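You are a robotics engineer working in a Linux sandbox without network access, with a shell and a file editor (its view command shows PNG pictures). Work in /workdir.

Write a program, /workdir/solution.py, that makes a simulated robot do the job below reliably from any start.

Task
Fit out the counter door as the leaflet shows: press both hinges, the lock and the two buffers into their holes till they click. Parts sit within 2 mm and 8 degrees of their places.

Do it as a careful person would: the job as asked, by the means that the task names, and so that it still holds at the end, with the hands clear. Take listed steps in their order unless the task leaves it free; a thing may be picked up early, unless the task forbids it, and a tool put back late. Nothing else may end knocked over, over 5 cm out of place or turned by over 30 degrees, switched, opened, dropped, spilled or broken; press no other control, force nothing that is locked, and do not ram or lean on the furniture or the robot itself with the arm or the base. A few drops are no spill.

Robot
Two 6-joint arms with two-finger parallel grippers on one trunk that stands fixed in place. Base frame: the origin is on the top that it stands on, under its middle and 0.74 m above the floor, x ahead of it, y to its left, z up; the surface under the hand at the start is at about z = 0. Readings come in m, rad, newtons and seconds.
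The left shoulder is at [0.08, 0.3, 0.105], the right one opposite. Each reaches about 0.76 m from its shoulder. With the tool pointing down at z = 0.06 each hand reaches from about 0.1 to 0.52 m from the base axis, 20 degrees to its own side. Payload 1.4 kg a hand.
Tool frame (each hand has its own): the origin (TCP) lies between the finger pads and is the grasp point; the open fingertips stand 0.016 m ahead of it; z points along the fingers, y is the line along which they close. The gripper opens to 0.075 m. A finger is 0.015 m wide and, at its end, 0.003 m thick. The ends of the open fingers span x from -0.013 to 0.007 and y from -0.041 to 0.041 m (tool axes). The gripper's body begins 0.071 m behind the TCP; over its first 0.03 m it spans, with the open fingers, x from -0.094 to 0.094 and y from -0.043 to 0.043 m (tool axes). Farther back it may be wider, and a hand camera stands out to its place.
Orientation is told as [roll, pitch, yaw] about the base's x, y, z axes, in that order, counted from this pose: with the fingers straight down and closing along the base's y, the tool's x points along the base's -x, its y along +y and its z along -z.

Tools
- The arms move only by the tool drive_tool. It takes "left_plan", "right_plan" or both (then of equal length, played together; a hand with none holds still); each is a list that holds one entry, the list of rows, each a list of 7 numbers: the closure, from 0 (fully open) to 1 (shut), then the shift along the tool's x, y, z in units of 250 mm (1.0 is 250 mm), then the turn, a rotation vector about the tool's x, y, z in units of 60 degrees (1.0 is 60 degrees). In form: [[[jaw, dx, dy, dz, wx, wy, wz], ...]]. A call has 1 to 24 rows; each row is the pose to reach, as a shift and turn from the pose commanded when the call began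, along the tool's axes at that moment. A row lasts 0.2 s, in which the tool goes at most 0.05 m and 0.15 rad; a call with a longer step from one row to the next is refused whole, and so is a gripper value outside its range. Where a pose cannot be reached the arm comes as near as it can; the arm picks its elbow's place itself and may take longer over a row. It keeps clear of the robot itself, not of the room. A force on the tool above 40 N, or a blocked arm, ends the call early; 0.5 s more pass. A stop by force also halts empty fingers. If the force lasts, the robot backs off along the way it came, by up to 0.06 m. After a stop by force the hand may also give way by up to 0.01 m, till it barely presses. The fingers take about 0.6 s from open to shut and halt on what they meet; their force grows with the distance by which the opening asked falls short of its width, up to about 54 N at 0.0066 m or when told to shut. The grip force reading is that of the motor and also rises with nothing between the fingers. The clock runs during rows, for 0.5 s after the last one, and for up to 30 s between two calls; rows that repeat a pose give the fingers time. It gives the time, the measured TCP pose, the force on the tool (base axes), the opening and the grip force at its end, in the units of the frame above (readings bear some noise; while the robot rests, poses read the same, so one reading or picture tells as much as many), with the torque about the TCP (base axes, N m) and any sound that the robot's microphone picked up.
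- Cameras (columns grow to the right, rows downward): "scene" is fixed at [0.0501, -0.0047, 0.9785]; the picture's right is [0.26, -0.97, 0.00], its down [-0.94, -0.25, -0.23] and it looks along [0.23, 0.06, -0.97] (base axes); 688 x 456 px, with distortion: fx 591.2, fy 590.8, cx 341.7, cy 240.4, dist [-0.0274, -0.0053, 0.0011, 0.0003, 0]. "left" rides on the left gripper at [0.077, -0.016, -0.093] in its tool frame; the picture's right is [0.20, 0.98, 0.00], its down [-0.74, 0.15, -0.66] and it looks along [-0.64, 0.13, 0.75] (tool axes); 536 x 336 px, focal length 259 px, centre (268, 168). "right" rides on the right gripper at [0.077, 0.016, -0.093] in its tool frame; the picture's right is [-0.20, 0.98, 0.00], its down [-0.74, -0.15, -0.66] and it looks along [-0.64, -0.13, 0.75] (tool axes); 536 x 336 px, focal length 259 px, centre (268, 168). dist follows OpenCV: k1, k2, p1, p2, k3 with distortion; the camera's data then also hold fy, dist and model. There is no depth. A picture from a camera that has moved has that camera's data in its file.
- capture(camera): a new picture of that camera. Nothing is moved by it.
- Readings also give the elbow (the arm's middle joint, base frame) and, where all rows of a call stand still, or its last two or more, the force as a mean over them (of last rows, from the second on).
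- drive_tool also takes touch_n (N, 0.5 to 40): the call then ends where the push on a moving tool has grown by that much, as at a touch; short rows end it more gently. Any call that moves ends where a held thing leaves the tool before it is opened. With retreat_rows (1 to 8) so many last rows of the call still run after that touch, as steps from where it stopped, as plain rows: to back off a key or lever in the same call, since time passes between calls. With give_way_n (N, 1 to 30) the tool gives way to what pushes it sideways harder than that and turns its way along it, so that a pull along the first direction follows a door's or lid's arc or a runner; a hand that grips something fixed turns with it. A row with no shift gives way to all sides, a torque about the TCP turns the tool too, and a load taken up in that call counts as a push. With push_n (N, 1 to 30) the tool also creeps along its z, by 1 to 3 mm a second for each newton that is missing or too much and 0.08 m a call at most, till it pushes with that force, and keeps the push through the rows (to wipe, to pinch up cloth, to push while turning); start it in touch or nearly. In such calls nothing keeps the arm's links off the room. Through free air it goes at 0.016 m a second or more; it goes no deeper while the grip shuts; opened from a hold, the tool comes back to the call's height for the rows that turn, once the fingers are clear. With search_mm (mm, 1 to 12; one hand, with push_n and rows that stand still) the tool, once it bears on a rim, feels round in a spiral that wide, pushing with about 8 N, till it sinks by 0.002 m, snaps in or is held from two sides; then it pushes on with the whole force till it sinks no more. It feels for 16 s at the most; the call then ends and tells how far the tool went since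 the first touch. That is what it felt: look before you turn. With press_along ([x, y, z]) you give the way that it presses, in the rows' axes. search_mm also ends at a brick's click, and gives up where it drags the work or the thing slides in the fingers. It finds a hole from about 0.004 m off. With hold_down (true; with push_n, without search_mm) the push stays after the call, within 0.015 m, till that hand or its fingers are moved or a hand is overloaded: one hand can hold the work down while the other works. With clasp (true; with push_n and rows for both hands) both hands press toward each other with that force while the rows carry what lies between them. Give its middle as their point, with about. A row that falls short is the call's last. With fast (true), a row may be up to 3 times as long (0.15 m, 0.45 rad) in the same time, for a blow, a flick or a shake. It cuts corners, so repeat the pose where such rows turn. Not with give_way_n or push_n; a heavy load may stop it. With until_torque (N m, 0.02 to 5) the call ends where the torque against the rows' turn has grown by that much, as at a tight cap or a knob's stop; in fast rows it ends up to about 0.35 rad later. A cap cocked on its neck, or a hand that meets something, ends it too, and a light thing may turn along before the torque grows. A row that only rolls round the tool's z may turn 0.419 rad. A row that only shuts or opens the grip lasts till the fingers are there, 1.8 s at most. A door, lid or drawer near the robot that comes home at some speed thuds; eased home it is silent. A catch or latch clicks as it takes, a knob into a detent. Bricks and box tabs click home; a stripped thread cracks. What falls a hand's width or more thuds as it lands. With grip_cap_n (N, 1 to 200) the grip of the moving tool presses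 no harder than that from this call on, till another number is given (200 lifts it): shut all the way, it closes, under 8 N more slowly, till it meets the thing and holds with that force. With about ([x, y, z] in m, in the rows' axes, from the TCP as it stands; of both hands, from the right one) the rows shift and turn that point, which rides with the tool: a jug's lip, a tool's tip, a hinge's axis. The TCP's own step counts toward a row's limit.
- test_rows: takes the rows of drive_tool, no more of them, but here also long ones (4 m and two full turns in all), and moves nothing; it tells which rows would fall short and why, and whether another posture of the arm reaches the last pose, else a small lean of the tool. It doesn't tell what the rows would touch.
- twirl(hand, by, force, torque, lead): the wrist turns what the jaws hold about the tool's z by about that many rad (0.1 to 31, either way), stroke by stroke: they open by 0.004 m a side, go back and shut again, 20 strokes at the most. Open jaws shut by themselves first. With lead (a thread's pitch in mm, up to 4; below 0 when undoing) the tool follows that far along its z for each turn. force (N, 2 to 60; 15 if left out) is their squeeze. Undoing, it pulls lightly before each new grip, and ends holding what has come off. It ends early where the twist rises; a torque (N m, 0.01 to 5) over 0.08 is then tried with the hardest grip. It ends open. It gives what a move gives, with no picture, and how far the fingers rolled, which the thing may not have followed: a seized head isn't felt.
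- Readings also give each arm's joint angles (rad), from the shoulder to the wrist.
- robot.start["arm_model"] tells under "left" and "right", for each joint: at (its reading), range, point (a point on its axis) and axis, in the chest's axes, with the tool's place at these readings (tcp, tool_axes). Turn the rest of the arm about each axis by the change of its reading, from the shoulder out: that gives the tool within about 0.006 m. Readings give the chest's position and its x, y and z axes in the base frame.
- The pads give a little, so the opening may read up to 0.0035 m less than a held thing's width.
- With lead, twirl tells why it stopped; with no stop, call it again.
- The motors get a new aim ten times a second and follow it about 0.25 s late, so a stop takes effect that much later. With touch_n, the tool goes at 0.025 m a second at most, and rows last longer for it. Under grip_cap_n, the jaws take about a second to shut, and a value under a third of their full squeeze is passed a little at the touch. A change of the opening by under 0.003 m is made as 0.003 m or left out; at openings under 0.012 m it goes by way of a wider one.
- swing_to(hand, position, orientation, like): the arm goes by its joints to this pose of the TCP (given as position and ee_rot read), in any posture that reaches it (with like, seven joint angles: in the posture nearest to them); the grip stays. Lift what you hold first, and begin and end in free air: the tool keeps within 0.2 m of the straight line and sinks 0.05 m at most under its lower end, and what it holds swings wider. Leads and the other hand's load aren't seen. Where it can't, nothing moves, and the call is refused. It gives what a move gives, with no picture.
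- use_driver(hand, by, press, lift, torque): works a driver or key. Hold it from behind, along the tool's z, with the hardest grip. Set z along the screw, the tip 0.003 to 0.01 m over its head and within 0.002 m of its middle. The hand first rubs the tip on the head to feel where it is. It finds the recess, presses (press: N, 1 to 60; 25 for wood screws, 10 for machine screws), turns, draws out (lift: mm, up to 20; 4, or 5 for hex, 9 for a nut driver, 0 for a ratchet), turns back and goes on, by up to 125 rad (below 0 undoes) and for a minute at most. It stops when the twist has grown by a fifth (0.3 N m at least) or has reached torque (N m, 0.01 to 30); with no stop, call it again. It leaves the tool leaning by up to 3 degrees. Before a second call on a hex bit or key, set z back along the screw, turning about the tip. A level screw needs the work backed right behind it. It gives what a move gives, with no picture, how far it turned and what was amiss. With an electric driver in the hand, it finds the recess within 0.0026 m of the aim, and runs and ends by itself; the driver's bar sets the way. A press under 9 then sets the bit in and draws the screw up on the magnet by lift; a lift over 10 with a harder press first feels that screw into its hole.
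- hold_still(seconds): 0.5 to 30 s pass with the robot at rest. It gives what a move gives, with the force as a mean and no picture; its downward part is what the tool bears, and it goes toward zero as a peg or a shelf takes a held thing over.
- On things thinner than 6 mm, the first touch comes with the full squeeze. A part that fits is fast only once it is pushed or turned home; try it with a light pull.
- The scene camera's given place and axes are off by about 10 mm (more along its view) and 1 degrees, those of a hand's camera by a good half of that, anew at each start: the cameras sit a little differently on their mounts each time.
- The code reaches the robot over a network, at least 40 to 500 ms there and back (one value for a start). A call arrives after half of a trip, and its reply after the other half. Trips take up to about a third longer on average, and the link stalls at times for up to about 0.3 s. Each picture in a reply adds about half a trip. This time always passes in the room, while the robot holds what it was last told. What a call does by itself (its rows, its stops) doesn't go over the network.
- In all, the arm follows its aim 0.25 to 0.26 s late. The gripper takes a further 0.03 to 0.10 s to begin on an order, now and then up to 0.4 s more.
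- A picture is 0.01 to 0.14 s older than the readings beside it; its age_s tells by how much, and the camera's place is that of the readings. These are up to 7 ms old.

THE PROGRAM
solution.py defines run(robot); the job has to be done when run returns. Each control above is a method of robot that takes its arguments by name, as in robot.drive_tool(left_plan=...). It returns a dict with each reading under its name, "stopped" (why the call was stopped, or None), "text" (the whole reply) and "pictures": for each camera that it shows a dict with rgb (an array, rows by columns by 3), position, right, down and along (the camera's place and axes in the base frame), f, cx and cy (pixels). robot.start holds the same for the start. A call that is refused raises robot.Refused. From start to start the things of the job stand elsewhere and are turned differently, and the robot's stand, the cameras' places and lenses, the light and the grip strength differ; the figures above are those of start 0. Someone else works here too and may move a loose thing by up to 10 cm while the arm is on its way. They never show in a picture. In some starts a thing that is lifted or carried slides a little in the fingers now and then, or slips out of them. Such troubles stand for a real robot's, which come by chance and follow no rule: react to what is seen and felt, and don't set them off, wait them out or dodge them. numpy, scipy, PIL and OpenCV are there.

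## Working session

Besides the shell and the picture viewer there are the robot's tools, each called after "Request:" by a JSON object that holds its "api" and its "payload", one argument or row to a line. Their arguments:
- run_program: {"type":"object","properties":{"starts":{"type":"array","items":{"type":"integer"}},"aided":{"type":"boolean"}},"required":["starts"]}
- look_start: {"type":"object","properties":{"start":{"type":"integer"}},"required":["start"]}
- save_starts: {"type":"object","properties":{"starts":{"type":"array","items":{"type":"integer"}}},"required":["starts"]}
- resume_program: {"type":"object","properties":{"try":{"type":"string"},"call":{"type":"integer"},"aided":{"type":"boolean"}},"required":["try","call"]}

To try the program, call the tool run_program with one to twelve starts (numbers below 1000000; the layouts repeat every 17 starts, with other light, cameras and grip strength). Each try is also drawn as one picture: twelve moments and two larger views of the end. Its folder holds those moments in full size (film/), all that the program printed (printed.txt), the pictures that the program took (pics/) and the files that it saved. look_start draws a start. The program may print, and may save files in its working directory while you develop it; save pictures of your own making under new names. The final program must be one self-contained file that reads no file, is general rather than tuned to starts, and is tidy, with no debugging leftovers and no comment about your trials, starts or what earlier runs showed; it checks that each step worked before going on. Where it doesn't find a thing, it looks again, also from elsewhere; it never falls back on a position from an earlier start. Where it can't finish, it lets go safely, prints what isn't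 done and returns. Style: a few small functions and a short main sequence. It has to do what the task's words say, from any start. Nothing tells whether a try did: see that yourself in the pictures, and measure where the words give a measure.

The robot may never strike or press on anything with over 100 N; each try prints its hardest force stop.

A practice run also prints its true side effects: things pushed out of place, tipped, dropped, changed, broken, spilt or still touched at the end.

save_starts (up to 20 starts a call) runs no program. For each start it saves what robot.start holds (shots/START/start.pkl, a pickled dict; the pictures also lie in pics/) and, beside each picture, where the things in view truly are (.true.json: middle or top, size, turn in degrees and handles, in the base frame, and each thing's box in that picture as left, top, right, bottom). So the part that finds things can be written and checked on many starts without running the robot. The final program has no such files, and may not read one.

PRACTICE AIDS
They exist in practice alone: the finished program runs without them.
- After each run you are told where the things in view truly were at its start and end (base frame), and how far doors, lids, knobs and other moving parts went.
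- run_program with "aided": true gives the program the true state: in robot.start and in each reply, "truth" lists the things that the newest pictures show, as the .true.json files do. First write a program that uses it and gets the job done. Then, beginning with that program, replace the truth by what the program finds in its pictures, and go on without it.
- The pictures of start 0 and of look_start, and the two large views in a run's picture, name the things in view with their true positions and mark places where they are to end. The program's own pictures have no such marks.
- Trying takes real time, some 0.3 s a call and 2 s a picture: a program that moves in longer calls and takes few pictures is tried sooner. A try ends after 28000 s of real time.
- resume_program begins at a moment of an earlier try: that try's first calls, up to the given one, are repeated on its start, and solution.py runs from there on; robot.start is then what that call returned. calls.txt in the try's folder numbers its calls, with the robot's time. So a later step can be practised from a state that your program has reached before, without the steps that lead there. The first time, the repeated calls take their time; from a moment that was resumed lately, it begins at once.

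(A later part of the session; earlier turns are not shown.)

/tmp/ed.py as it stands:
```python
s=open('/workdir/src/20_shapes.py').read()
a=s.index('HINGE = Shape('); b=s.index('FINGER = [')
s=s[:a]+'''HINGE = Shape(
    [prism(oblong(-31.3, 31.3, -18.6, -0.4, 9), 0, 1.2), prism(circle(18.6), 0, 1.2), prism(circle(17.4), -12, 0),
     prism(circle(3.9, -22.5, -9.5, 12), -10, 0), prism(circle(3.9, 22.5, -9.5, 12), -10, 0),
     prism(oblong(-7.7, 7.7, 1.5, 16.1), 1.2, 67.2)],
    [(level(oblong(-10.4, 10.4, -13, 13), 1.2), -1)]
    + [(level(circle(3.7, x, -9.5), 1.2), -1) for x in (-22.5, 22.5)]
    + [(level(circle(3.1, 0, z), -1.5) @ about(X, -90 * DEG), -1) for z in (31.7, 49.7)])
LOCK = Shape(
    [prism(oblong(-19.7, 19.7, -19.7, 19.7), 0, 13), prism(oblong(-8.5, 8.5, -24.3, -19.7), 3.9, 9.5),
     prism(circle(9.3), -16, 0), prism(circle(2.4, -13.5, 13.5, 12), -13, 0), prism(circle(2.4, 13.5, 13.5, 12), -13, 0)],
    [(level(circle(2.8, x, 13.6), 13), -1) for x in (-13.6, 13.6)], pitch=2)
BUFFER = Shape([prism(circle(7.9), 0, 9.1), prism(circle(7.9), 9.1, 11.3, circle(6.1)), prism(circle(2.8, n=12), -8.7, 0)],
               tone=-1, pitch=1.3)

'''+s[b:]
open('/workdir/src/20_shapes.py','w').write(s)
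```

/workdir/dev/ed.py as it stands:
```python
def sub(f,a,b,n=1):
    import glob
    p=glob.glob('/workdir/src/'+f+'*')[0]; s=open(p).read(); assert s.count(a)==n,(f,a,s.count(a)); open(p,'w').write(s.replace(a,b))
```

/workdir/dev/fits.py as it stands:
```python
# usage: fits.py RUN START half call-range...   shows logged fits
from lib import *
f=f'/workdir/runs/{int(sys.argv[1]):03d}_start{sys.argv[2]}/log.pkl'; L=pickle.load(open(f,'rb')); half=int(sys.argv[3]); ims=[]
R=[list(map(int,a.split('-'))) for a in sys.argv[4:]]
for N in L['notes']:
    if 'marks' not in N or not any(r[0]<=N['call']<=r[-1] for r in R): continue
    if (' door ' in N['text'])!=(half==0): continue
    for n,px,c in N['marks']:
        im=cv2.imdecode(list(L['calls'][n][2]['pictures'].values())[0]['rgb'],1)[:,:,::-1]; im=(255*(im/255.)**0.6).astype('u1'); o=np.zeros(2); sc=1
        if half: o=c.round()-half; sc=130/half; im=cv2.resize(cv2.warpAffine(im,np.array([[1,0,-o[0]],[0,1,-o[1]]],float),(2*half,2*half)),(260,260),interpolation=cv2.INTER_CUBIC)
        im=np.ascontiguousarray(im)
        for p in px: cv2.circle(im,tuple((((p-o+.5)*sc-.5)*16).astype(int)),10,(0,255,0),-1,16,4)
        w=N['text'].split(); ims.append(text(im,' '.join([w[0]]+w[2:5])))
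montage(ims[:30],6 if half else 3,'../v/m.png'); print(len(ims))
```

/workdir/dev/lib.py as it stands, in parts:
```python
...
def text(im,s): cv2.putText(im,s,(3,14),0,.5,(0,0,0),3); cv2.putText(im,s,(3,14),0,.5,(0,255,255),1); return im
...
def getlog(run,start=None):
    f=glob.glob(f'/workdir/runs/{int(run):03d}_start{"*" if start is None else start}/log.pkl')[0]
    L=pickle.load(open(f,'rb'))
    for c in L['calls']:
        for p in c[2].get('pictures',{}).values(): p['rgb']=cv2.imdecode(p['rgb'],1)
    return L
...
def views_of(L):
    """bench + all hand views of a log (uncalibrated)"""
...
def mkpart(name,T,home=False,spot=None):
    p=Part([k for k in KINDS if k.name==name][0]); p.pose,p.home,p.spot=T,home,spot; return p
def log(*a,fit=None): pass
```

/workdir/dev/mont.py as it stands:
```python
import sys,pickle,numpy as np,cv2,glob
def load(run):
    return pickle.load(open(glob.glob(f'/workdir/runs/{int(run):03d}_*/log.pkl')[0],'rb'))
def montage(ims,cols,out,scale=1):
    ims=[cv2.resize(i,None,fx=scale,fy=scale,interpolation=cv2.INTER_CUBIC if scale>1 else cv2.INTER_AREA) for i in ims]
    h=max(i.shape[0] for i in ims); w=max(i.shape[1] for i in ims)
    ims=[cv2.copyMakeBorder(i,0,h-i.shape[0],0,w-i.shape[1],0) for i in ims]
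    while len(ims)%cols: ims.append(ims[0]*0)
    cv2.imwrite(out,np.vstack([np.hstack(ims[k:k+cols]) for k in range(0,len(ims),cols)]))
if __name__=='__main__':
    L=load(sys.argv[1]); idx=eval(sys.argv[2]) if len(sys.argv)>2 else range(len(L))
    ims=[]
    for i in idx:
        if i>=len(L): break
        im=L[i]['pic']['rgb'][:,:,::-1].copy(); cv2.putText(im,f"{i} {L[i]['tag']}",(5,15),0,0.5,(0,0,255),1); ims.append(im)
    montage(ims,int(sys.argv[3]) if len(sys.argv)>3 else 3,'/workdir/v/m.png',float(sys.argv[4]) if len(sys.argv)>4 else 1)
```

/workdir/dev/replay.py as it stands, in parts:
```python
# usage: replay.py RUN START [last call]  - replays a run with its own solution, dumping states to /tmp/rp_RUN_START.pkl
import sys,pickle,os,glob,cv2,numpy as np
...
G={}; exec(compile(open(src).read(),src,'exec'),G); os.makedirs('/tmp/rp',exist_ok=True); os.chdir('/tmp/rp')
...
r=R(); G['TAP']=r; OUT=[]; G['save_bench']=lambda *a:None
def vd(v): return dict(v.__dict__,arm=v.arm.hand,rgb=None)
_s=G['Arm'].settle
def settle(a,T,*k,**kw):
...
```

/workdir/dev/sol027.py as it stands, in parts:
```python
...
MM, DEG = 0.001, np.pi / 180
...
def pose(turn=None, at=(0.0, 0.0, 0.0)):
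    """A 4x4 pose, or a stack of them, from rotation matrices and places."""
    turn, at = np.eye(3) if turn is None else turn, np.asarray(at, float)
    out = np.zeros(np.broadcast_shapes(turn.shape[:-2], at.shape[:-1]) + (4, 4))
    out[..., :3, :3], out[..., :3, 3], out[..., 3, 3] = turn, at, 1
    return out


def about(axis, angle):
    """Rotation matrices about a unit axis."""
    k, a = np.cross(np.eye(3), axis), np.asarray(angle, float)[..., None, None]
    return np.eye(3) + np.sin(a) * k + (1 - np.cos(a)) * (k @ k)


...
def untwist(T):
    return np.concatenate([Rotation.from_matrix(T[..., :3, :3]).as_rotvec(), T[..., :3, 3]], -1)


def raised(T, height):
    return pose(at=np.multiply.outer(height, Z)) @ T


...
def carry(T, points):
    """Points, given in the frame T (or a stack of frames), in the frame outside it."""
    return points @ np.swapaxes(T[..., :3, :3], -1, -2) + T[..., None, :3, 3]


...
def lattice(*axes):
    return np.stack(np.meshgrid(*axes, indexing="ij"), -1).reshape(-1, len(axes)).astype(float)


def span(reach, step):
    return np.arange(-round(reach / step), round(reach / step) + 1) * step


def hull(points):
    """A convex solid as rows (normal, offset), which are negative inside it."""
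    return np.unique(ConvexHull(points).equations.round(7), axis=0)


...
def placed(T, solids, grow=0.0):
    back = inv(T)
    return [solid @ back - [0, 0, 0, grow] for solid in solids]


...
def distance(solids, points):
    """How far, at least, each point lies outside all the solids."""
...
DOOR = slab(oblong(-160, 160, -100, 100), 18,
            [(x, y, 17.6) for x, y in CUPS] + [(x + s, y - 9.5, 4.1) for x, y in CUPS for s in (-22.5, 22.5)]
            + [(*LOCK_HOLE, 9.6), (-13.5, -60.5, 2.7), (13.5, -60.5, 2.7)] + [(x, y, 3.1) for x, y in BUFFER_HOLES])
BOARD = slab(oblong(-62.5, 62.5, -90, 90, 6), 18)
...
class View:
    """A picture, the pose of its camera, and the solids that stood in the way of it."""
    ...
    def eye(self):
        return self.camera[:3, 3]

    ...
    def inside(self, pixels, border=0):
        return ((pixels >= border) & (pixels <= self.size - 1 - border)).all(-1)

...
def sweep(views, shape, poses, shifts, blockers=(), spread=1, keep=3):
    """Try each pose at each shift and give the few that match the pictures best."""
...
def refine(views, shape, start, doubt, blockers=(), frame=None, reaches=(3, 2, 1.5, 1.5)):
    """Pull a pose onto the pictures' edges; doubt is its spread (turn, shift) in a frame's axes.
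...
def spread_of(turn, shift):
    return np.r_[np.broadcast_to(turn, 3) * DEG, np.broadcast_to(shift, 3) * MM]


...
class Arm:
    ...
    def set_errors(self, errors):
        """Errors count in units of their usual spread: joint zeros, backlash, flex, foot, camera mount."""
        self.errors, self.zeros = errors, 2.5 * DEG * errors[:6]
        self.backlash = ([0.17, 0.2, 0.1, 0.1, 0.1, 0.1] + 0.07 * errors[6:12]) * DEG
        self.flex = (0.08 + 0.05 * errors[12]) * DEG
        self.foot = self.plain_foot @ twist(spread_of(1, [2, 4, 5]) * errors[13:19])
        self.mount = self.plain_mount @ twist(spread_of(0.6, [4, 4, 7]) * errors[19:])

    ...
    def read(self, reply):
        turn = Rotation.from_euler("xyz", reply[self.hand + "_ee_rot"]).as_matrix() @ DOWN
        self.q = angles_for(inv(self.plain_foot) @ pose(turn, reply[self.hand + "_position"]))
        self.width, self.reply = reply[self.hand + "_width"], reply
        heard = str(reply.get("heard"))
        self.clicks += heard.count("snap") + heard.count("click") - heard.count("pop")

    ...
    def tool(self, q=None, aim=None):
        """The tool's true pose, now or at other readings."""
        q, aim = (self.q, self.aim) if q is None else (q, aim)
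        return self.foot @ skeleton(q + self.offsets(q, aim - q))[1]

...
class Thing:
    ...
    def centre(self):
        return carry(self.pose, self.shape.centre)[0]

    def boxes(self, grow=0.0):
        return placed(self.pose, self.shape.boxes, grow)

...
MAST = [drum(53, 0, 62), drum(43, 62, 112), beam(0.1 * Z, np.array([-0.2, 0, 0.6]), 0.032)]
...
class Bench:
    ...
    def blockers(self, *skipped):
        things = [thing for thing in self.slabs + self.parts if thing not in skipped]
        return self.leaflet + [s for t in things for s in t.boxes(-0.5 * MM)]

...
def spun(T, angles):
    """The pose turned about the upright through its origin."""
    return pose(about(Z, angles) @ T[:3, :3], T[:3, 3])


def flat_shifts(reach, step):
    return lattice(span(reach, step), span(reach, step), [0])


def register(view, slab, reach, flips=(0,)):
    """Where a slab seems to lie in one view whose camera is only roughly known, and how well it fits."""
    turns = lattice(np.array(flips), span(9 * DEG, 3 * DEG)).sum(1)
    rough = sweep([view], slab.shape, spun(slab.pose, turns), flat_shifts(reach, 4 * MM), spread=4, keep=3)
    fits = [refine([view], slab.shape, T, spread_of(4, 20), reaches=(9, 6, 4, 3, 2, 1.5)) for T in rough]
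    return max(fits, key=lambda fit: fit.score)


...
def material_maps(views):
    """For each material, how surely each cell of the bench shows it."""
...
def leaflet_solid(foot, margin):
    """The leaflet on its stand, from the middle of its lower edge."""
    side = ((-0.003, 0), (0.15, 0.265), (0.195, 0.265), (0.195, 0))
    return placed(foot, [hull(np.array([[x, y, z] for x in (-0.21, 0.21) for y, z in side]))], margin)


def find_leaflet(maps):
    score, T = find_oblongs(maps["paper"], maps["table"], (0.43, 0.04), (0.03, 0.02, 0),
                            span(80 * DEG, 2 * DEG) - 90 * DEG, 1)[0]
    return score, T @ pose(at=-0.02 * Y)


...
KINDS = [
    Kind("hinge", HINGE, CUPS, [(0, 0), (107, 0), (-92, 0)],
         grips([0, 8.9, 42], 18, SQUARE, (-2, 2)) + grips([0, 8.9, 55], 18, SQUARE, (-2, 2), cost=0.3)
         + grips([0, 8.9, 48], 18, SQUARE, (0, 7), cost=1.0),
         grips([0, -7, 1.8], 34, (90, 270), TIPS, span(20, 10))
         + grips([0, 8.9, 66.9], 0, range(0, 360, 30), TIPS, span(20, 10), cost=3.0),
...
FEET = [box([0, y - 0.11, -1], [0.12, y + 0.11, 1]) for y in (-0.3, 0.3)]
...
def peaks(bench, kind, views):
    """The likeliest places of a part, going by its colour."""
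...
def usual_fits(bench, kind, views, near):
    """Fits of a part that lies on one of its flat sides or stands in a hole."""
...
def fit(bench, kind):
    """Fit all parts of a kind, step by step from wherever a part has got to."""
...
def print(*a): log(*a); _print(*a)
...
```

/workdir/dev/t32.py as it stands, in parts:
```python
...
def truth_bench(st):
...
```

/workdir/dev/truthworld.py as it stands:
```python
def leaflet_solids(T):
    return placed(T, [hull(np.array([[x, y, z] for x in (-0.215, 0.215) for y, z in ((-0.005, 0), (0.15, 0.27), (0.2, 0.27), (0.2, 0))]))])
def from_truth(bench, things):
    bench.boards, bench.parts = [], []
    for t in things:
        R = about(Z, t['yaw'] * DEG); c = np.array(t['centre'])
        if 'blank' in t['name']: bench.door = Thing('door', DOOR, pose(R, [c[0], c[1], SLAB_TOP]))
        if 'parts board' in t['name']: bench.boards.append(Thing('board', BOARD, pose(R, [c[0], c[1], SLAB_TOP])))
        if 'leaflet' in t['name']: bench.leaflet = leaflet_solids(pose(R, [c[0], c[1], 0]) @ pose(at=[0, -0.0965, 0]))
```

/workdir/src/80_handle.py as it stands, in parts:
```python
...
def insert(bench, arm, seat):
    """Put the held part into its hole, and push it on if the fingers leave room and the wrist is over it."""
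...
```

View /workdir/v/m.png

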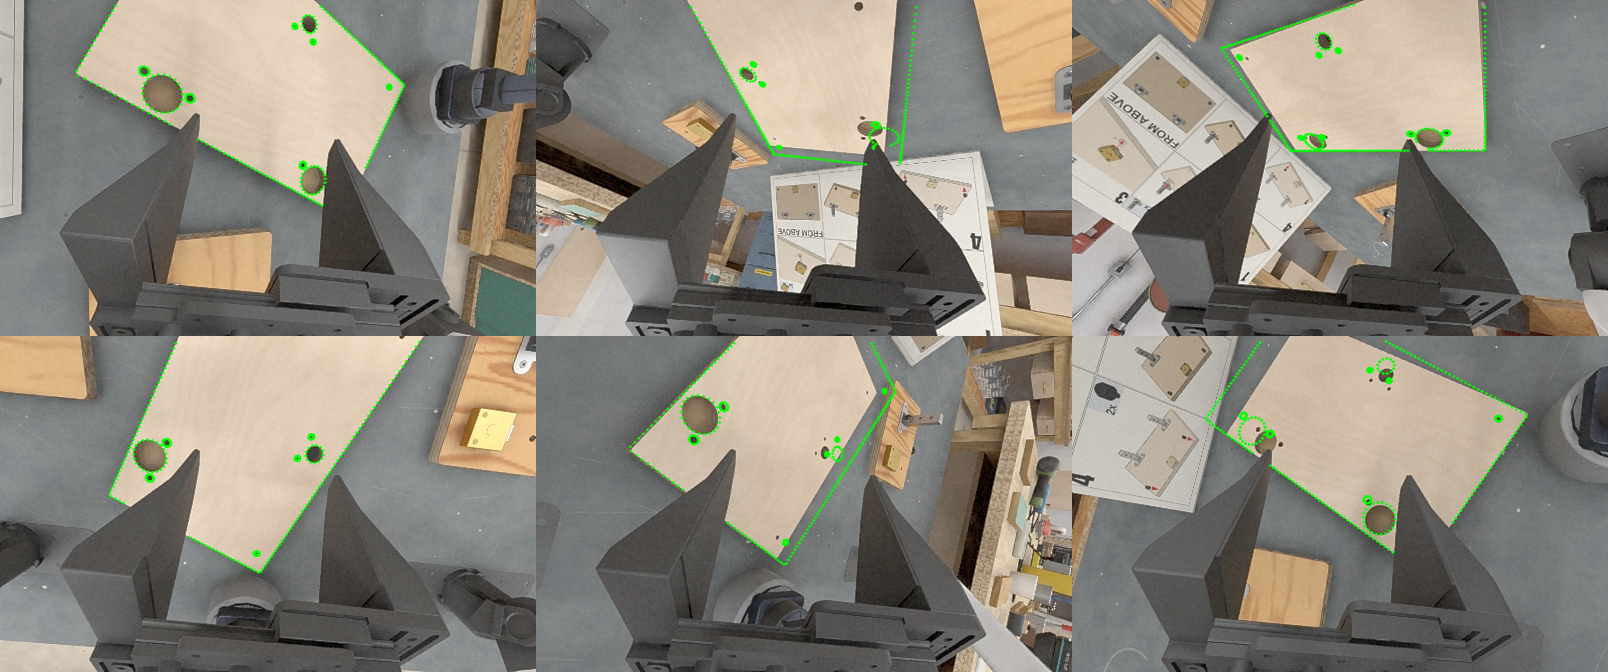

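```bash
cd /workdir/dev; cat > t68.py <<'E'
from lib import *
out=[]
for f in sorted(glob.glob('/workdir/runs/02[3467]_start*/log.pkl')):
    L=pickle.load(open(f,'rb')); L['calls']=L['calls'][:110]
    for c in L['calls']:
        for p in c[2].get('pictures',{}).values(): p['png']=p['rgb']; p['rgb']=cv2.imdecode(p['rgb'],1)
    B=pickle.load(open(sorted(glob.glob(f[:-7]+'bench*.pkl'),key=lambda s:int(s.split('bench')[-1][:-4]))[0],'rb'))
    b,V=views_of(L)
    out.append((f[14:-8],B['door'],[dict(v.__dict__,arm=v.arm.hand,rgb=cv2.imencode('.png',v.rgb)[1]) for v in V[6:18]]))
pickle.dump(out,open('/tmp/reg.pkl','wb')); print(len(out))
E
python t68.py; cat > t69.py <<'E'
from lib import *
def reg_a(view,slab,reach,flips=(0,)):
    turns = lattice(np.array(flips), span(9 * DEG, 3 * DEG)).sum(1)
    rough = sweep([view], slab.shape, spun(slab.pose, turns), flat_shifts(reach, 4 * MM), spread=4, keep=3)
    fits = [refine([view], slab.shape, T, spread_of(4, 20), reaches=(24,18,13,9, 6, 4, 3, 2, 1.5)) for T in rough]
    return max(fits, key=lambda fit: fit.score)
def reg_b(view,slab,reach,flips=(0,)):
    turns = lattice(np.array(flips), span(9 * DEG, 3 * DEG)).sum(1)
    levels = [raised(spun(slab.pose, turns), height) for height in span(18 * MM, 18 * MM)]
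    rough = [T for poses in levels for T in sweep([view], slab.shape, poses, flat_shifts(reach, 4 * MM), spread=4, keep=2)]
    fits = [refine([view], slab.shape, T, spread_of(4, 20), reaches=(18,13,9, 6, 4, 3, 2, 1.5)) for T in rough]
    return max(fits, key=lambda fit: fit.score)
rng=np.random.default_rng(0); fs=[globals()[n] for n in sys.argv[1:]]; tot=np.zeros((len(fs),4))
for name,door,V in pickle.load(open('/tmp/reg.pkl','rb')):
    slab=Thing('door',DOOR,pose(at=rng.normal(size=3)*[.01,.01,0])@spun(door,np.pi*rng.integers(2)+rng.normal()*2*DEG)); row=[]
    views=[]
    for d in V:
        v=View.__new__(View); v.__dict__=dict(d,rgb=cv2.imdecode(d['rgb'],1)); views.append(v)
    for k,f in enumerate(fs):
        t=time.time(); F=[f(v,slab,.05,(0,np.pi)) for v in views]
        right=np.array([x.pose[:3,0]@door[:3,0]>0 for x in F]); s=np.array([x.score for x in F])
        tot[k]+=[((s>.6)&right).sum(),((s>.5)&(s<=.6)&right).sum(),((s>.5)&~right).sum(),time.time()-t]; row.append(''.join('+' if a>.5 and r else 'x' if a>.5 else '.' for a,r in zip(s,right)))
    print(name,*row,flush=True)
print(tot)
E
export OMP_NUM_THREADS=1 OPENBLAS_NUM_THREADS=1; (timeout 560 python t69.py register reg_a > /tmp/a.txt &  timeout 560 python t69.py reg_b > /tmp/b.txt; wait); paste /tmp/a.txt /tmp/b.txt | expand -t 50
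```

```text
33
023_start56 +++++++++++. ++++++++++++             023_start56 ++++++++++++
023_start58 ++++++++++++ ++++++++++++             023_start58 ++++++++++++
023_start60 ++++++++++++ ++++++++++++             023_start60 ++++++++++++
023_start62 +++++.++++++ ++++++++++++             023_start62 ++++++++++++
023_start64 ++++++++++++ ++++++++++++             023_start64 ++++++++++++
023_start66 ++++++++++++ ++++++++++++             023_start66 ++++++++++++
023_start71 ++++++....++ +++++++.++++             023_start71 ++++++++++++
023_start80 ++++++++++++ ++++++++++++             023_start80 ++++++++++++
024_start51 ++++++.+++++ ++++++++++++             024_start51 ++++++++++++
024_start52 +++.++++++++ ++++++++++++             024_start52 ++++++++++++
024_start53 ++++++++++++ ++++++++++++             024_start53 ++++++++++++
024_start57 .+++++++++++ ++++++++++++             024_start57 ++++++++++++
024_start59 ++++++++++++ ++++++++++++             024_start59 ++++++++++++
024_start61 ++++++++++.. ++++++++++++             024_start61 ++++++++++++
024_start65 .++++.++++++ ++++++++++++             024_start65 ++++++++++++
024_start67 +++++++++++. ++++++++++++             024_start67 ++++++++++++
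024_start72 ++++++++.+++ ++++++++++++             024_start72 ++++++++++++
024_start79 ++++++++++++ ++++++++++++             024_start79 ++++++++++++
024_start83 ++++.+++++++ ++++++++++++             024_start83 ++++++++++++
024_start97 ++++++++++++ ++++++++++++             024_start97 ++++++++++++
026_start68 +++++.++++++ ++++++++++++             026_start68 ++++++++++++
026_start73 ++++++++++++ ++++++++++++             026_start73 ++++++++++++
026_start75 +++++.++.++. ++++++++++++             026_start75 ++++++++++++
026_start77 ++++.+++++++ ++++++++++++             026_start77 ++++++++++++
026_start81 ++++++++++++ ++++++++++++             026_start81 ++++++++++++
027_start1 ++++++++++++ ++++++++++++              027_start1 ++++++++++++
027_start10 ++++++++++.+ ++++++++++++             027_start10 ++++++++++++
027_start14 .+++++++++++ ++++++++++++             027_start14 ++++++++++++
027_start2 ++++++.+++.+ ++++++.+++++              027_start2 ++++++++++++
027_start3 +++++++..+.. +++++++++++.              027_start3 ++++++++++++
027_start4 ++++++.++.++ ++++++++++++              027_start4 ++++++++++++
027_start6 ++++++++++++ ++++++++++++              027_start6 ++++++++++++
027_start9 ++++.+++++++ ++++++++++++              027_start9 ++++++++++++
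[[359.     5.     0.   107.68]                    [[395.     1.     0.   285.73]]
 [389.     4.     0.   146.33]]                   
```

```bash
cd /workdir; python - <<'E'
import sys,re; sys.path.insert(0,'dev')
from ed import sub
sub('60','''    rough = sweep([view], slab.shape, spun(slab.pose, turns), flat_shifts(reach, 4 * MM), spread=4, keep=3)
    fits = [refine([view], slab.shape, T, spread_of(4, 20), reaches=(9, 6, 4, 3, 2, 1.5)) for T in rough]
''','''    levels = [raised(spun(slab.pose, turns), height) for height in span(18 * MM, 18 * MM)]
    rough = [T for poses in levels for T in sweep([view], slab.shape, poses, flat_shifts(reach, 4 * MM), spread=4, keep=2)]
    fits = [refine([view], slab.shape, T, spread_of(4, 20), reaches=(18, 13, 9, 6, 4, 3, 2, 1.5)) for T in rough]
''')
E
grep -n 'register(' src/*.py; cd dev; cat > t70.py <<'E'
from t32 import *
for f in sorted(glob.glob('/workdir/runs/02[3467]_start*/')):
    st=int(f.split('start')[1][:-1]); fs=sorted(glob.glob(f+'bench*.pkl'),key=lambda s:int(s.split('bench')[-1][:-4]))
    tb=truth_bench(st%17); row=[]
    for g in (fs[0],fs[-1]):
        B=pickle.load(open(g,'rb')); 
        if len(B['leaflet'])!=1 or not tb.leaflet: row.append('none %d'%len(B['leaflet'])); continue
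        # true foot line, carried into the run's frame by way of the door
        tr=[x for s in (st%17,st%17+17) for h in glob.glob(f'/workdir/shots/{s}/pics/*.true.json') for x in (lambda t:t if isinstance(t,list) else t['things'])(json.load(open(h))) if 'leaflet' in x['name']][0]
        foot=pose(about(Z,tr['yaw']*DEG),[*tr['centre'][:2],0])@pose(at=[0,-.0965,0]); foot=B['door']@inv(tb.door.pose)@foot
        o=[]
        for x in (-.15,0,.15):
            ys=np.arange(-.1,.1,.001); P=carry(foot,np.c_[ys*0+x,ys,ys*0+.008]); inside=distance(B['leaflet'],P)<0
            o.append(ys[inside.argmax()]/MM if inside.any() else np.nan)
        row.append(str(np.round(o)))
    print(f[14:],*row)
E
python t70.py; python fits.py 27 2 45 640 712 806 1014
```

```text
src/60_survey.py:16:def register(view, slab, reach, flips=(0,)):
src/65_survey.py:25:        fits = [(view, *register(view, door, 0.05, (0, np.pi))) for view in views]
023_start56/ [-18. -23. -27.] [-18. -23. -27.]
023_start58/ [-20. -21. -22.] [-20. -21. -22.]
023_start60/ [-19. -21. -22.] [-19. -21. -22.]
023_start62/ [-22. -23. -23.] [-22. -23. -23.]
023_start64/ [-26. -25. -23.] [-26. -25. -23.]
023_start66/ [-24. -23. -23.] [-24. -23. -23.]
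023_start71/ [-16. -18. -21.] [-16. -18. -21.]
023_start80/ [-18. -18. -19.] [-18. -18. -19.]
024_start51/ [-18. -23. -28.] [-18. -23. -28.]
024_start52/ [-18. -20. -23.] [-18. -20. -23.]
024_start53/ [-18. -24. -29.] [-18. -24. -29.]
024_start57/ [-22. -24. -25.] [-22. -24. -25.]
024_start59/ [-23. -23. -22.] [-23. -23. -22.]
024_start61/ [-17. -18. -19.] [-17. -18. -19.]
024_start65/ [-14. -17. -21.] [-14. -17. -21.]
024_start67/ [-21. -23. -26.] [-21. -23. -26.]
024_start72/ [-20. -19. -18.] [-20. -19. -18.]
024_start79/ [-22. -23. -24.] [-22. -23. -24.]
024_start83/ [-20. -20. -20.] [-20. -20. -20.]
024_start97/ [-20. -20. -20.] [-20. -20. -20.]
026_start68/ [-14. -19. -24.] [-14. -19. -24.]
026_start73/ [-26. -26. -26.] [-26. -26. -26.]
026_start75/ [-20. -21. -21.] [-20. -21. -21.]
026_start77/ [-15. -17. -19.] [-15. -17. -19.]
026_start81/ [-22. -21. -19.] [-26. -25. -24.]
027_start1/ [-26. -23. -20.] [-26. -23. -20.]
027_start10/ [-25. -21. -17.] [-25. -21. -17.]
027_start14/ [-14. -18. -21.] [-14. -18. -21.]
027_start2/ [-19. -24. -30.] [-20. -20. -21.]
027_start3/ [-16. -18. -20.] [-16. -18. -20.]
027_start4/ [-21. -20. -19.] [-17. -13. -10.]
027_start6/ [-22. -23. -24.] [-22. -23. -24.]
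027_start9/ [-19. -20. -22.] [-19. -20. -22.]
12
```

```bash
cd /workdir/dev; python - <<'E'
from lib import *
L=getlog(27,2); ims=[]
for n,c in enumerate(L['calls']):
    if c[0]=='capture' and (627<=n<640 or 702<=n<712 or 1004<=n<1014): ims.append(text(list(c[2]['pictures'].values())[0]['rgb'][:,:,::-1].copy(),str(n)))
montage(ims,3,'../v/m.png')
E
```

```text
(no output)
```

View /workdir/v/m.png

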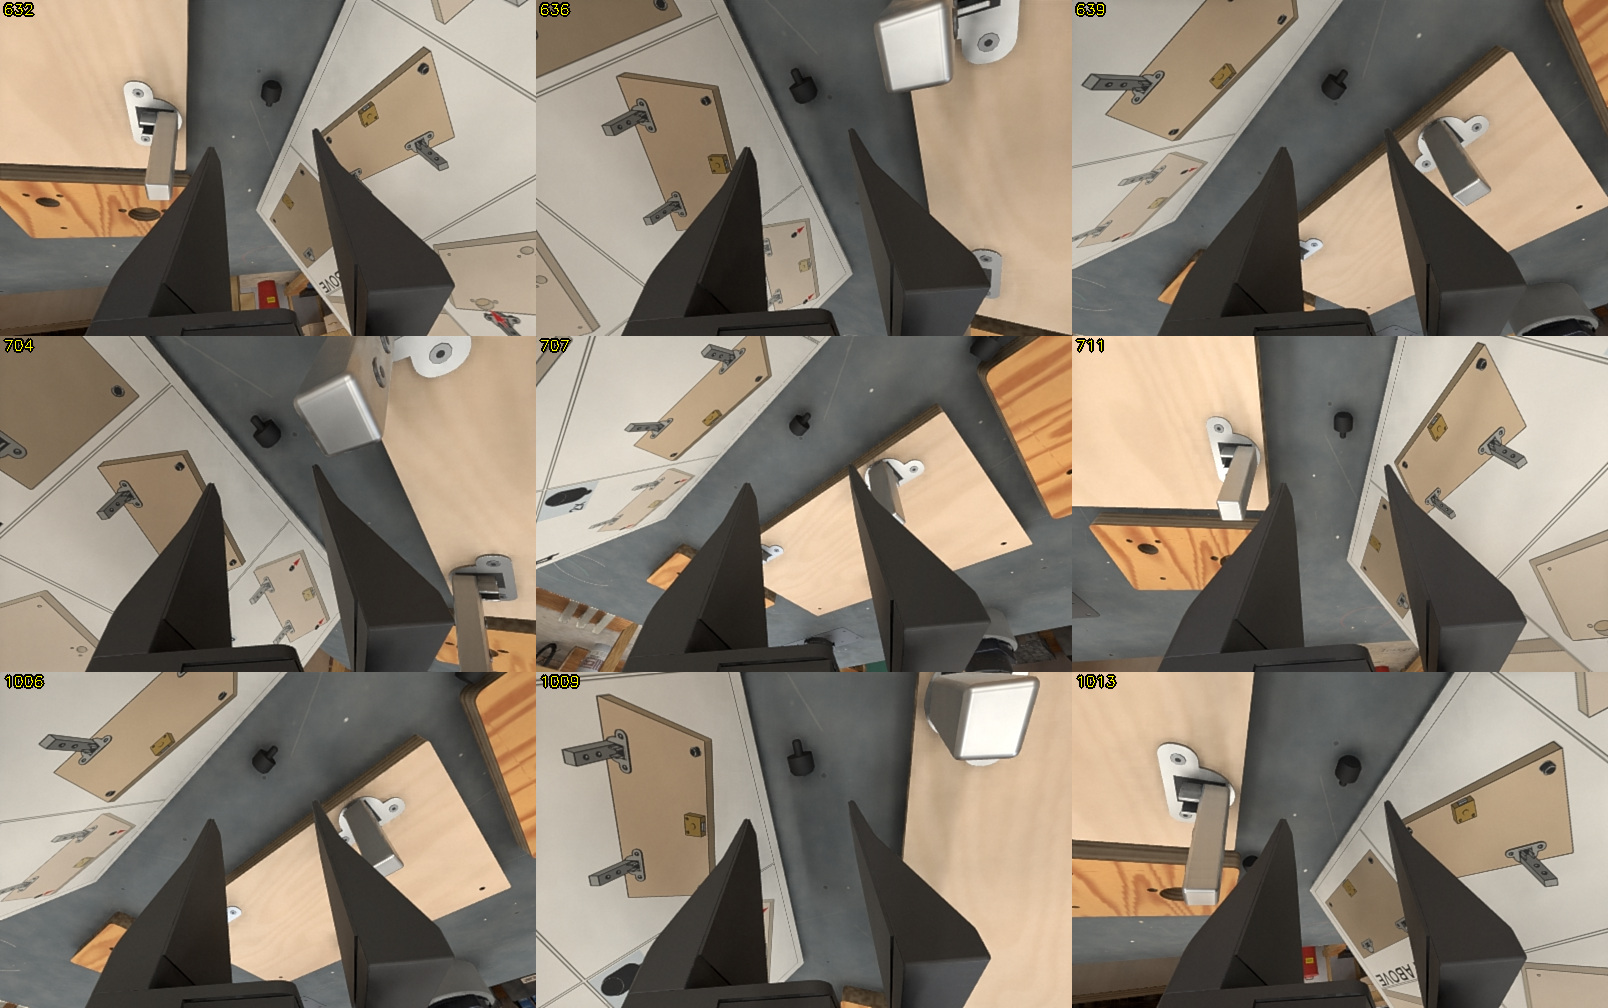

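```bash
cd /workdir/dev; python - <<'E'
s=open('replay.py').read()
head=s[:s.index("_s=G['Arm'].settle")]
open('t71.py','w').write(head+'''
np.set_printoptions(precision=3,suppress=True,linewidth=200)
_r=G['recognise']
def rec(b,kind,views,near):
    if r.n>=last-1:
        print('near',near,'door',b.door.pose[:3,3],'leaflet dist',G['distance'](b.leaflet,near[None])); print(b.leaflet[0])
        body=kind.shape.corners[kind.shape.corners[:,2]>=0]
        for f in G['usual_fits'](b,kind,views,near):
            P=G['carry'](f.pose,body); print(P.mean(0),'%.2f %d'%(f.score,f.count),G['distance'](b.leaflet,P).min(),G['distance'](b.blockers(),P).min(),P[:,2].min())
    return _r(b,kind,views,near)
G['recognise']=rec
try: G['_run'](r)
except EOFError: pass
''')
E
time python t71.py 27 2 640
```

```text
Taking a new grip: let go on purpose
Trying again: stopped in row 7 (right hand): the held thing left the tool; the commanded pose is now the measured one
Trying again: stopped in row 23 (right hand): the held thing left the tool; the commanded pose is now the measured oneTraceback (most recent call last):
  File "/workdir/runs/027_start2/solution.py", line 1840, in run
    fit(bench, kind)
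    ~~~^^^^^^^^^^^^^
  File "/workdir/runs/027_start2/solution.py", line 1817, in fit
    bring(bench, plan) if plan else press(bench, part)
    ~~~~~^^^^^^^^^^^^^
  File "/workdir/runs/027_start2/solution.py", line 1756, in bring
    part, arm = plan.part, pick(bench, plan)
                           ~~~~^^^^^^^^^^^^^
  File "/workdir/runs/027_start2/solution.py", line 1594, in pick
    arm.settle(tool, 1.1 * MM)
    ~~~~~~~~~~^^^^^^^^^^^^^^^^
  File "/workdir/runs/027_start2/solution.py", line 676, in settle
    if there or self.shake(q + bias, np.linspace(1.4, 0.45, 10)):
                ~~~~~~~~~~^^^^^^^^^^^^^^^^^^^^^^^^^^^^^^^^^^^^^^
  File "/workdir/runs/027_start2/solution.py", line 668, in shake
    return self.play(self.paced(aims[:1], 0.045) + list(shaken) + [aims[-1]] * 2)
           ~~~~~~~~~^^^^^^^^^^^^^^^^^^^^^^^^^^^^^^^^^^^^^^^^^^^^^^^^^^^^^^^^^^^^^
  File "/workdir/runs/027_start2/solution.py", line 1918, in play
    if not getattr(self, 'drop', False): return _play(self, aims, **options)
                                                ~~~~~^^^^^^^^^^^^^^^^^^^^^^^
  File "/workdir/runs/027_start2/solution.py", line 618, in play
    stopped = self.call("drive_tool", **{self.hand + "_plan": [rows]}, **options)
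  File "/workdir/runs/027_start2/solution.py", line 599, in call
    self.read(getattr(self.robot, tool)(**arguments))
              ~~~~~~~~~~~~~~~~~~~~~~~~~^^^^^^^^^^^^^
  File "/workdir/dev/t71.py", line 13, in call
    c=L['calls'][s.n]; s.n+=1; G['CALLS'].append(c); assert c[0]==name,(s.n,c[0],name)
                                                            ^^^^^^^^^^
AssertionError: (397, 'swing_to', 'drive_tool')

During handling of the above exception, another exception occurred:

Traceback (most recent call last):
  File "/workdir/dev/t71.py", line 30, in <module>
    try: G['_run'](r)
         ~~~~~~~~~^^^
  File "/workdir/runs/027_start2/solution.py", line 1845, in run
    withdraw(bench)
    ~~~~~~~~^^^^^^^
  File "/workdir/runs/027_start2/solution.py", line 1827, in withdraw
    back_off(bench)
    ~~~~~~~~^^^^^^^
  File "/workdir/runs/027_start2/solution.py", line 1799, in back_off
    rise(arm, 0.05)
    ~~~~^^^^^^^^^^^
  File "/workdir/runs/027_start2/solution.py", line 1514, in rise
    arm.slide(raised(arm.tool(), height), step=0.005)
    ~~~~~~~~~^^^^^^^^^^^^^^^^^^^^^^^^^^^^^^^^^^^^^^^^
  File "/workdir/runs/027_start2/solution.py", line 655, in slide
    return self.follow(path, **options) if len(path) else None
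           ~~~~~~~~~~~^^^^^^^^^^^^^^^^^
  File "/workdir/runs/027_start2/solution.py", line 646, in follow
    return self.play(aims, **options)
           ~~~~~~~~~^^^^^^^^^^^^^^^^^
  File "/workdir/runs/027_start2/solution.py", line 1918, in play
    if not getattr(self, 'drop', False): return _play(self, aims, **options)
                                                ~~~~~^^^^^^^^^^^^^^^^^^^^^^^
  File "/workdir/runs/027_start2/solution.py", line 618, in play
    stopped = self.call("drive_tool", **{self.hand + "_plan": [rows]}, **options)
  File "/workdir/runs/027_start2/solution.py", line 599, in call
    self.read(getattr(self.robot, tool)(**arguments))
              ~~~~~~~~~~~~~~~~~~~~~~~~~^^^^^^^^^^^^^
  File "/workdir/dev/t71.py", line 13, in call
    c=L['calls'][s.n]; s.n+=1; G['CALLS'].append(c); assert c[0]==name,(s.n,c[0],name)
                                                            ^^^^^^^^^^
AssertionError: (399, 'capture', 'drive_tool')

real	3m11.408s
user	3m54.609s
sys	0m3.056s
```

```bash
cd /workdir/dev; ls ../runs/027_start2/*.pkl | tr '\n' ' '; sed -n 64,90p lib.py; cat > t71.py <<'E'
from lib import *
np.set_printoptions(precision=3)
L=getlog(27,2); L['calls']=L['calls'][:645]; b,V=views_of(L); B=pickle.load(open('../runs/027_start2/bench601.pkl','rb'))
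for a,d in zip(b.arms,B['arms']): a.set_errors(d['errors'])
b.door=Thing('door',DOOR,B['door']); b.boards=[Thing('board',BOARD,T) for T in B['boards']]; b.leaflet=B['leaflet']; b.parts=[mkpart(*p) for p in B['parts'] if p[2]]
views=[v for v in V if 627<=v.n<640]
for v in views:
    new=v.arm.tool(v.q,v.aim)@v.arm.mount; v.blockers=placed(new@inv(v.camera),v.blockers); v.camera=new
near=np.array([.436,-.044,.01]); kind=KINDS[2]; body=kind.shape.corners[kind.shape.corners[:,2]>=0]
print(B['door'][:3,3],distance(b.leaflet,near[None]),b.leaflet[0])
for f in usual_fits(b,kind,views,near):
    P=carry(f.pose,body); print(P.mean(0),'%.2f %d'%(f.score,f.count),distance(b.leaflet,P).min(),distance(b.blockers(),P).min(),P[:,2].min())
E
python t71.py
```

```text
../runs/027_start2/bench1023.pkl ../runs/027_start2/bench1053.pkl ../runs/027_start2/bench1100.pkl ../runs/027_start2/bench1130.pkl ../runs/027_start2/bench163.pkl ../runs/027_start2/bench193.pkl ../runs/027_start2/bench238.pkl ../runs/027_start2/bench288.pkl ../runs/027_start2/bench316.pkl ../runs/027_start2/bench345.pkl ../runs/027_start2/bench389.pkl ../runs/027_start2/bench438.pkl ../runs/027_start2/bench493.pkl ../runs/027_start2/bench537.pkl ../runs/027_start2/log.pkl     D=f'/workdir/runs/{int(run):03d}_start{start}'; L=pickle.load(open(D+'/log.pkl','rb'))
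    ns=sorted(int(f.split('bench')[-1][:-4]) for f in glob.glob(D+'/bench*.pkl')); n=ns[0] if n is None else max([ns[0]]+[k for k in ns if k<=n])
    d=pickle.load(open(f'{D}/bench{n}.pkl','rb'))
    r=Fake(); r.start=L['start']; b=Bench(r); b.door=Thing('door',DOOR,d['door']); b.boards=[Thing('board',BOARD,T) for T in d['boards']]; b.leaflet=d['leaflet']; b.headroom=0.; b.L=L
    for a,e in zip(b.arms,d['arms']): a.__dict__.update(e)
    for e in d['views'] if pics else ():
        v=View.__new__(View); v.__dict__.update(e,arm=b.arms[e['arm']=='right'],rgb=cv2.imdecode(list(L['calls'][e['n']][2]['pictures'].values())[0]['rgb'],1)); b.views.append(v)
    b.parts=[mkpart(*p) for p in d['parts']]
    return b
def view_at(b,n):
    C=b.L['calls']
    while C[n][0]!='capture': n-=1
    arm=b.arms[C[n][1]['camera']=='right']; k=n
    while 'left_position' not in C[k][2]: k-=1
    arm.read(C[k][2]); arm.aim=arm.q; p=list(C[n][2]['pictures'].values())[0]; p=dict(p,rgb=cv2.imdecode(p['rgb'],1))
    b.robot.capture=lambda camera:{'pictures':{camera:p}}
    v=b.snap(arm); v.n=n; return v
def mkpart(name,T,home=False,spot=None):
    p=Part([k for k in KINDS if k.name==name][0]); p.pose,p.home,p.spot=T,home,spot; return p
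def log(*a,fit=None): passTraceback (most recent call last):
  File "/workdir/dev/t71.py", line 3, in <module>
    L=getlog(27,2); L['calls']=L['calls'][:645]; b,V=views_of(L); B=pickle.load(open('../runs/027_start2/bench601.pkl','rb'))
                                                                                ~~~~^^^^^^^^^^^^^^^^^^^^^^^^^^^^^^^^^^^^^^^^
FileNotFoundError: [Errno 2] No such file or directory: '../runs/027_start2/bench601.pkl'
```

```bash
cd /workdir/dev; sed -i 's/bench601/bench537/' t71.py; python t71.py
```

```text
[0.275 0.025 0.018] [0.007] [[ 0.035  0.999  0.    -0.203]
 [-0.865  0.03   0.5    0.381]
 [ 0.     0.    -1.    -0.012]
 [ 0.     0.     1.    -0.277]
 [ 0.999 -0.035  0.    -0.664]
 [-0.035 -0.999  0.    -0.241]]
[ 0.439 -0.043  0.007] 0.86 120 -0.004555166 -0.004555166 -0.0004014446915083375
[ 0.439 -0.043  0.007] 0.86 122 -0.0045395494 -0.0045395494 -0.00046512947156090046
[ 0.437 -0.044  0.007] 0.56 113 -0.004569918 -0.004569918 -0.00034205883607596726
[ 0.439 -0.044  0.005] 0.53 127 -0.0061767697 -0.0061767697 -4.542420757805074e-06
[ 0.439 -0.044  0.005] 0.53 129 -0.0061760843 -0.0061760843 -1.0606149110249999e-05
[ 0.439 -0.044  0.005] 0.53 126 -0.006158471 -0.006158471 3.7483651437532003e-05
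```

```bash
cd /workdir; cp -r src dev/src_027; python - <<'E'
import sys,re; sys.path.insert(0,'dev')
from ed import sub
sub('62','''def leaflet_solid(foot, margin):
    """The leaflet on its stand, from the middle of its lower edge."""
    side = ((-0.003, 0), (0.15, 0.265), (0.195, 0.265), (0.195, 0))
    return placed(foot, [hull(np.array([[x, y, z] for x in (-0.21, 0.21) for y, z in side]))], margin)
''','''def leaflet_solid(foot):
    """The leaflet on its stand, from the middle of its lower edge, with a margin that is narrowest at the table."""
    side = ((-6, -12), (-6, 34), (134, 277), (198, 277), (198, -12))
    return placed(foot, [hull(MM * np.array([[x, y, z] for x in (-222, 222) for y, z in side]))])
''')
sub('62','''T @ pose(at=-0.02 * Y)''','''T @ pose(at=-11 * MM * Y)''')
sub('65','''leaflet_solid(foot, 0.012)''','''leaflet_solid(foot)''')
sub('65','''pose(at=0.39 * Y), 0)]''','''pose(at=0.413 * Y))]''')
sub('50','''        return self.leaflet + [s for t in things for s in t.boxes(-0.5 * MM)]''','''        return placed(np.eye(4), self.leaflet, -10 * MM) + [s for t in things for s in t.boxes(-0.5 * MM)]''')
sub('75','''    taken = MAST + FEET + bench.leaflet + [solid for part in bench.parts for solid in part.boxes(4 * MM)]
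''','''    taken = MAST + FEET + placed(np.eye(4), bench.leaflet, 0.2 * kind.size)
    taken += [solid for part in bench.parts for solid in part.boxes(4 * MM)]
''')
sub('60','''def register(view, slab, reach, flips=(0,)):
    """Where a slab seems to lie in one view whose camera is only roughly known, and how well it fits."""
    turns = lattice(np.array(flips), span(9 * DEG, 3 * DEG)).sum(1)
''','''def register(view, slab):
    """Where a slab seems to lie, either way round, in one view whose camera is only roughly known."""
    turns = lattice(np.array([0, np.pi]), span(9 * DEG, 3 * DEG)).sum(1)
''')
sub('60','flat_shifts(reach, 4 * MM)','flat_shifts(0.05, 4 * MM)')
sub('65','register(view, door, 0.05, (0, np.pi))','register(view, door)')
E
cd dev; sed -n 61,64p lib.py; cat > t72.py <<'E'
from t32 import *
import lib
NAME=[l for l in open('lib.py').read().split('\n')[60:64] if l.startswith('def ')][0][4:].split('(')[0]
for f in sorted(glob.glob('/workdir/runs/02[3467]_start*/'))[int(sys.argv[1])::2]:
    run,st=f[14:17],int(f.split('start')[1][:-1]); b=globals()[NAME](run,st); old=b.leaflet; parts=b.parts; b.parts=[]
    s,foot=find_leaflet(material_maps(b.views[:18])); b.leaflet=leaflet_solid(foot); tb=truth_bench(st%17)
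    tr=[x for s in (st%17,st%17+17) for h in glob.glob(f'/workdir/shots/{s}/pics/*.true.json') for x in (lambda t:t if isinstance(t,list) else t['things'])(json.load(open(h))) if 'leaflet' in x['name']][0]
    true=b.door.pose@inv(tb.door.pose)@pose(about(Z,tr['yaw']*DEG),[*tr['centre'][:2],0])@pose(at=[0,-.0965,0])
    row=[]
    for kind in KINDS:
        P=peaks(b,kind,b.views); mine=[p for p in parts if p.kind is kind]
        row.append(''.join('+' if min(norm(p.centre[:2]-x[:2]) for p in mine)<.01+.4*kind.size else 'L' if distance(old,x[None])[0]<.03 else '.' for x in P)); b.parts+=mine
    print(f[14:],(untwist(inv(true)@foot)/spread_of(1,1))[2:5],*row,flush=True)
E
export OMP_NUM_THREADS=1 OPENBLAS_NUM_THREADS=1; (timeout 560 python t72.py 0 > /tmp/a.txt 2>&1 &  timeout 560 python t72.py 1 > /tmp/b.txt 2>&1; wait); paste /tmp/a.txt /tmp/b.txt | expand -t 70
```

```text
    cv2.putText(im,title+' y %.2f..%.2f'%(lo[1],hi[1]),(3,12),0,.42,0); cv2.putText(im,'x %.2f..%.2f'%(lo[0],hi[0]),(3,size[1]-4),0,.42,0); cv2.rectangle(im,(0,0),(size[0]-1,size[1]-1),0)
    return im
def load_bench(run,start,n=None,pics=True):
    D=f'/workdir/runs/{int(run):03d}_start{start}'; L=pickle.load(open(D+'/log.pkl','rb'))
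023_start56/ [-1.75 -6.26 -1.71] ++ + ++..                            023_start58/ [-0.28 -2.56 -0.76] ++. + ++..
023_start60/ [-0.68 -3.71  0.2 ] ++ + ++..                            023_start62/ [-0.17 -4.95 -2.15] ++ + ++..
023_start64/ [ 0.58  0.83 -3.94] ++ + ++.                             023_start66/ [ 0.19 -0.85 -2.69] ++ + ++..
023_start71/ [-0.97  1.42 -1.42] ++ + ++..                            023_start80/ [-0.2  -2.1  -0.52] ++ + ++..
024_start51/ [-1.82 -1.09 -2.28] ++ + ++..                            024_start52/ [ 1.11  1.01 -2.36] ++ + ++..
024_start53/ [-2.25  3.11 -2.93] ++. + ++..                           024_start57/ [-0.47 -3.31 -2.76] ++ + ++..
024_start59/ [ 0.22  0.56 -2.18] ++ + ++..                            024_start61/ [-0.53 -1.96 -0.98] ++ + ++..
024_start65/ [-1.46 -0.29  3.26] ++ + +.+.                            024_start67/ [-0.82 -6.65 -2.53] ++ + ++.
024_start72/ [ 0.32 -4.15  1.61] ++.. + ++..                          024_start79/ [-0.26 -3.88 -2.11] ++ + ++.
024_start83/ [-2.   -8.16 -3.14] ++ + ++..                            024_start97/ [0.05 0.01 0.66] ++ + ++..
026_start68/ [-1.74 -1.53  1.83] ++ + ++..                            026_start73/ [ 0.11 -0.04 -1.37] ++ + +.+.
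026_start75/ [-0.26  1.79 -0.2 ] ++. + ++..                           026_start77/ [-0.63 -3.98 -0.32] ++ + ++..
026_start81/ [ 0.51  1.99 -3.81] ++.. + ++..                          027_start1/ [ 1.18 -4.88 -2.53] ++ + ++..
027_start10/ [-0.51 -1.77 -0.59] ++ + ++..                            027_start14/ [-1.41 -2.05  3.04] ++. + +..+
027_start2/ [-2.22  3.17 -3.7 ] ++ + ++..                             027_start3/ [-0.94 -2.94 -1.81] ++. + ++..
027_start4/ [ 0.35 -4.34  0.36] ++ + ++.                              027_start6/ [-0.56 -2.64 -2.21] ++ + ++..
027_start9/ [-0.75 -2.73  0.15] ++ + ++..                             
```

```bash
cd /workdir; for s in 6 9; do grep -n -B7 -A14 'Trying again: stopped in row 4' runs/027_start$s/log.txt | cut -c1-170; echo ---; done; grep -h ' ! ' runs/02[3467]_start*/log.txt | sed 's/^[0-9]* t[0-9]* *! *//; s/row [0-9]*/row N/' | cut -c1-110 | sort | uniq -c | sort -rn
```

```text
221-766 t2018   press right 0.0 tilt -10 [-0.8 -0.   0.2  1.2 -0.6  1.7] F[-0.2, -1.9, 18.9] heard: snap
222-777 t2040   home? 0.92 [ 0.   0.  -0.   0.8 -1.9  0.1]
223-777 t2040 plan buffer
224-777 t2040 pick buffer right cost 24.0 tilts -51 128 0.030
225-781 t2048   see part 0.29 [-1.4  0.4 -0.9]
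226-782 t2050     ! stopped in row 2 (right hand): the force on the tool changed by as much as was asked; the commanded pose now lies on the row's line, as far along as t
227-784 t2052     ! stopped in row 4 (right hand): the force on the tool changed by as much as was asked; the commanded pose now lies on the row's line, as far along as t
228:785 t2053 Trying again: stopped in row 4 (right hand): the force on the tool changed by as much as was asked; the commanded pose now lies on the row's line, as far al
229-799 t2082    stage 0.75 [348.1  45.5  28.1] tilt 177
230-799 t2082   inspect buffer [0.348 0.045 0.028] tilt 177 0.75 [ 0.8  0.6  0.6 62.  61.  65.4]
231-799 t2082 plan buffer
232-799 t2082 pick buffer right cost 24.7 tilts -51 128 0.030
233-807 t2100   see part 0.42 [-1.5  1.2  0.2]
234-811 t2119   there [ 0.2 -0.   0.2 -0.1 -1.8 -0.1] [0.7, 0.5, -1.3]
235-815 t2124   in hand 0 [0.646 0.206 0.45 ] [ 0.     0.001  0.001 -0.554 -0.038 -0.467] 0.0141
236-815 t2124   lay [ 0.285 -0.114  0.027] tilt 90
237-819 t2135   in hand 0 [0.648 0.575 0.578] [ 0.     0.002 -0.    -0.536  0.007 -0.451] 0.0141
238-832 t2160    stage 0.88 [ 281.8 -115.1   25.8] tilt 91
239-832 t2160   inspect buffer [ 0.282 -0.115  0.026] tilt 91 0.88 [ 0.8  0.8  0.8 51.9 54.4 66.3]
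240-832 t2160 plan buffer
241-832 t2160 pick buffer left cost 16.6 tilts -46 45 0.030
242-840 t2178   see part 0.67 [ 0.199  0.543 -0.066]
---
62-296 t783    stage 0.69 [ 276.8 -132.2   35.1] tilt 90
63-296 t783   inspect hinge [ 0.277 -0.132  0.035] tilt 90 0.69 [  0.5   0.7   0.6 197.2 238.1 223.4]
64-296 t783 plan hinge
65-296 t783 pick hinge right cost 29.7 tilts 16 90 0.024
66-300 t820   see part 0.62 [ 0.037  0.059 -0.62 ]
67-301 t823     ! stopped in row 12 (right hand): the force on the tool changed by as much as was asked; the commanded pose now lies on the row's line, as far along as th
68-303 t826     ! stopped in row 4 (right hand): the force on the tool changed by as much as was asked; the commanded pose now lies on the row's line, as far along as the
69:304 t827 Trying again: stopped in row 4 (right hand): the force on the tool changed by as much as was asked; the commanded pose now lies on the row's line, as far alon
70-316 t850    stage 0.70 [ 281.  -134.3   35.5] tilt 92
71-316 t850   inspect hinge [ 0.281 -0.134  0.036] tilt 92 0.7 [  0.6   0.6   0.6 228.  229.4 235.7]
72-316 t850 plan hinge
73-316 t850 pick hinge right cost 16.9 tilts -32 60 0.032
74-321 t865   see part 0.67 [ 0.103 -0.347 -0.183]
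75-325 t885   there [ 0.2 -0.2 -0.3 -1.5 -1.2 -0.9] [2.3, 0.1, 1.8]
76-329 t890   in hand 0 [0.548 0.364 0.647] [ 0.001  0.003 -0.009 -0.707  0.03  -0.595] 0.0174
77-329 t890   lay [ 0.294 -0.12   0.031] tilt 0
78-332 t897   in hand 1 [0.627 0.711 0.679] [ 0.  -0.   0.  -1.9 -0.2  1.4] 0.0174
79-345 t925    stage 0.76 [ 293.7 -122.    57. ] tilt 0
80-345 t925   inspect hinge [ 0.294 -0.122  0.057] tilt 0 0.76 [  0.6   0.7   0.7 158.4 202.  181.7]
81-345 t925 plan hinge
82-345 t925 pick hinge right cost 2.3 tilts 0 0 0.032
83-350 t941   see part 0.82 [ 0.9  0.2 -0.6]
---
    166 snap
     11 stopped in row N (right hand): the force on the tool changed by as much as was asked; the commanded pose now l
      7 stopped in row N (left hand): the force on the tool changed by as much as was asked; the commanded pose now li
      5 stopped in row N (right hand): the held thing left the tool; the commanded pose is now the measured one 
      2 thud
      2 stopped in row N (right hand): the arm was blocked; the commanded pose is now the measured one 
      2 stopped in row N (left hand): the held thing left the tool; the commanded pose is now the measured one 
      1 pop
```

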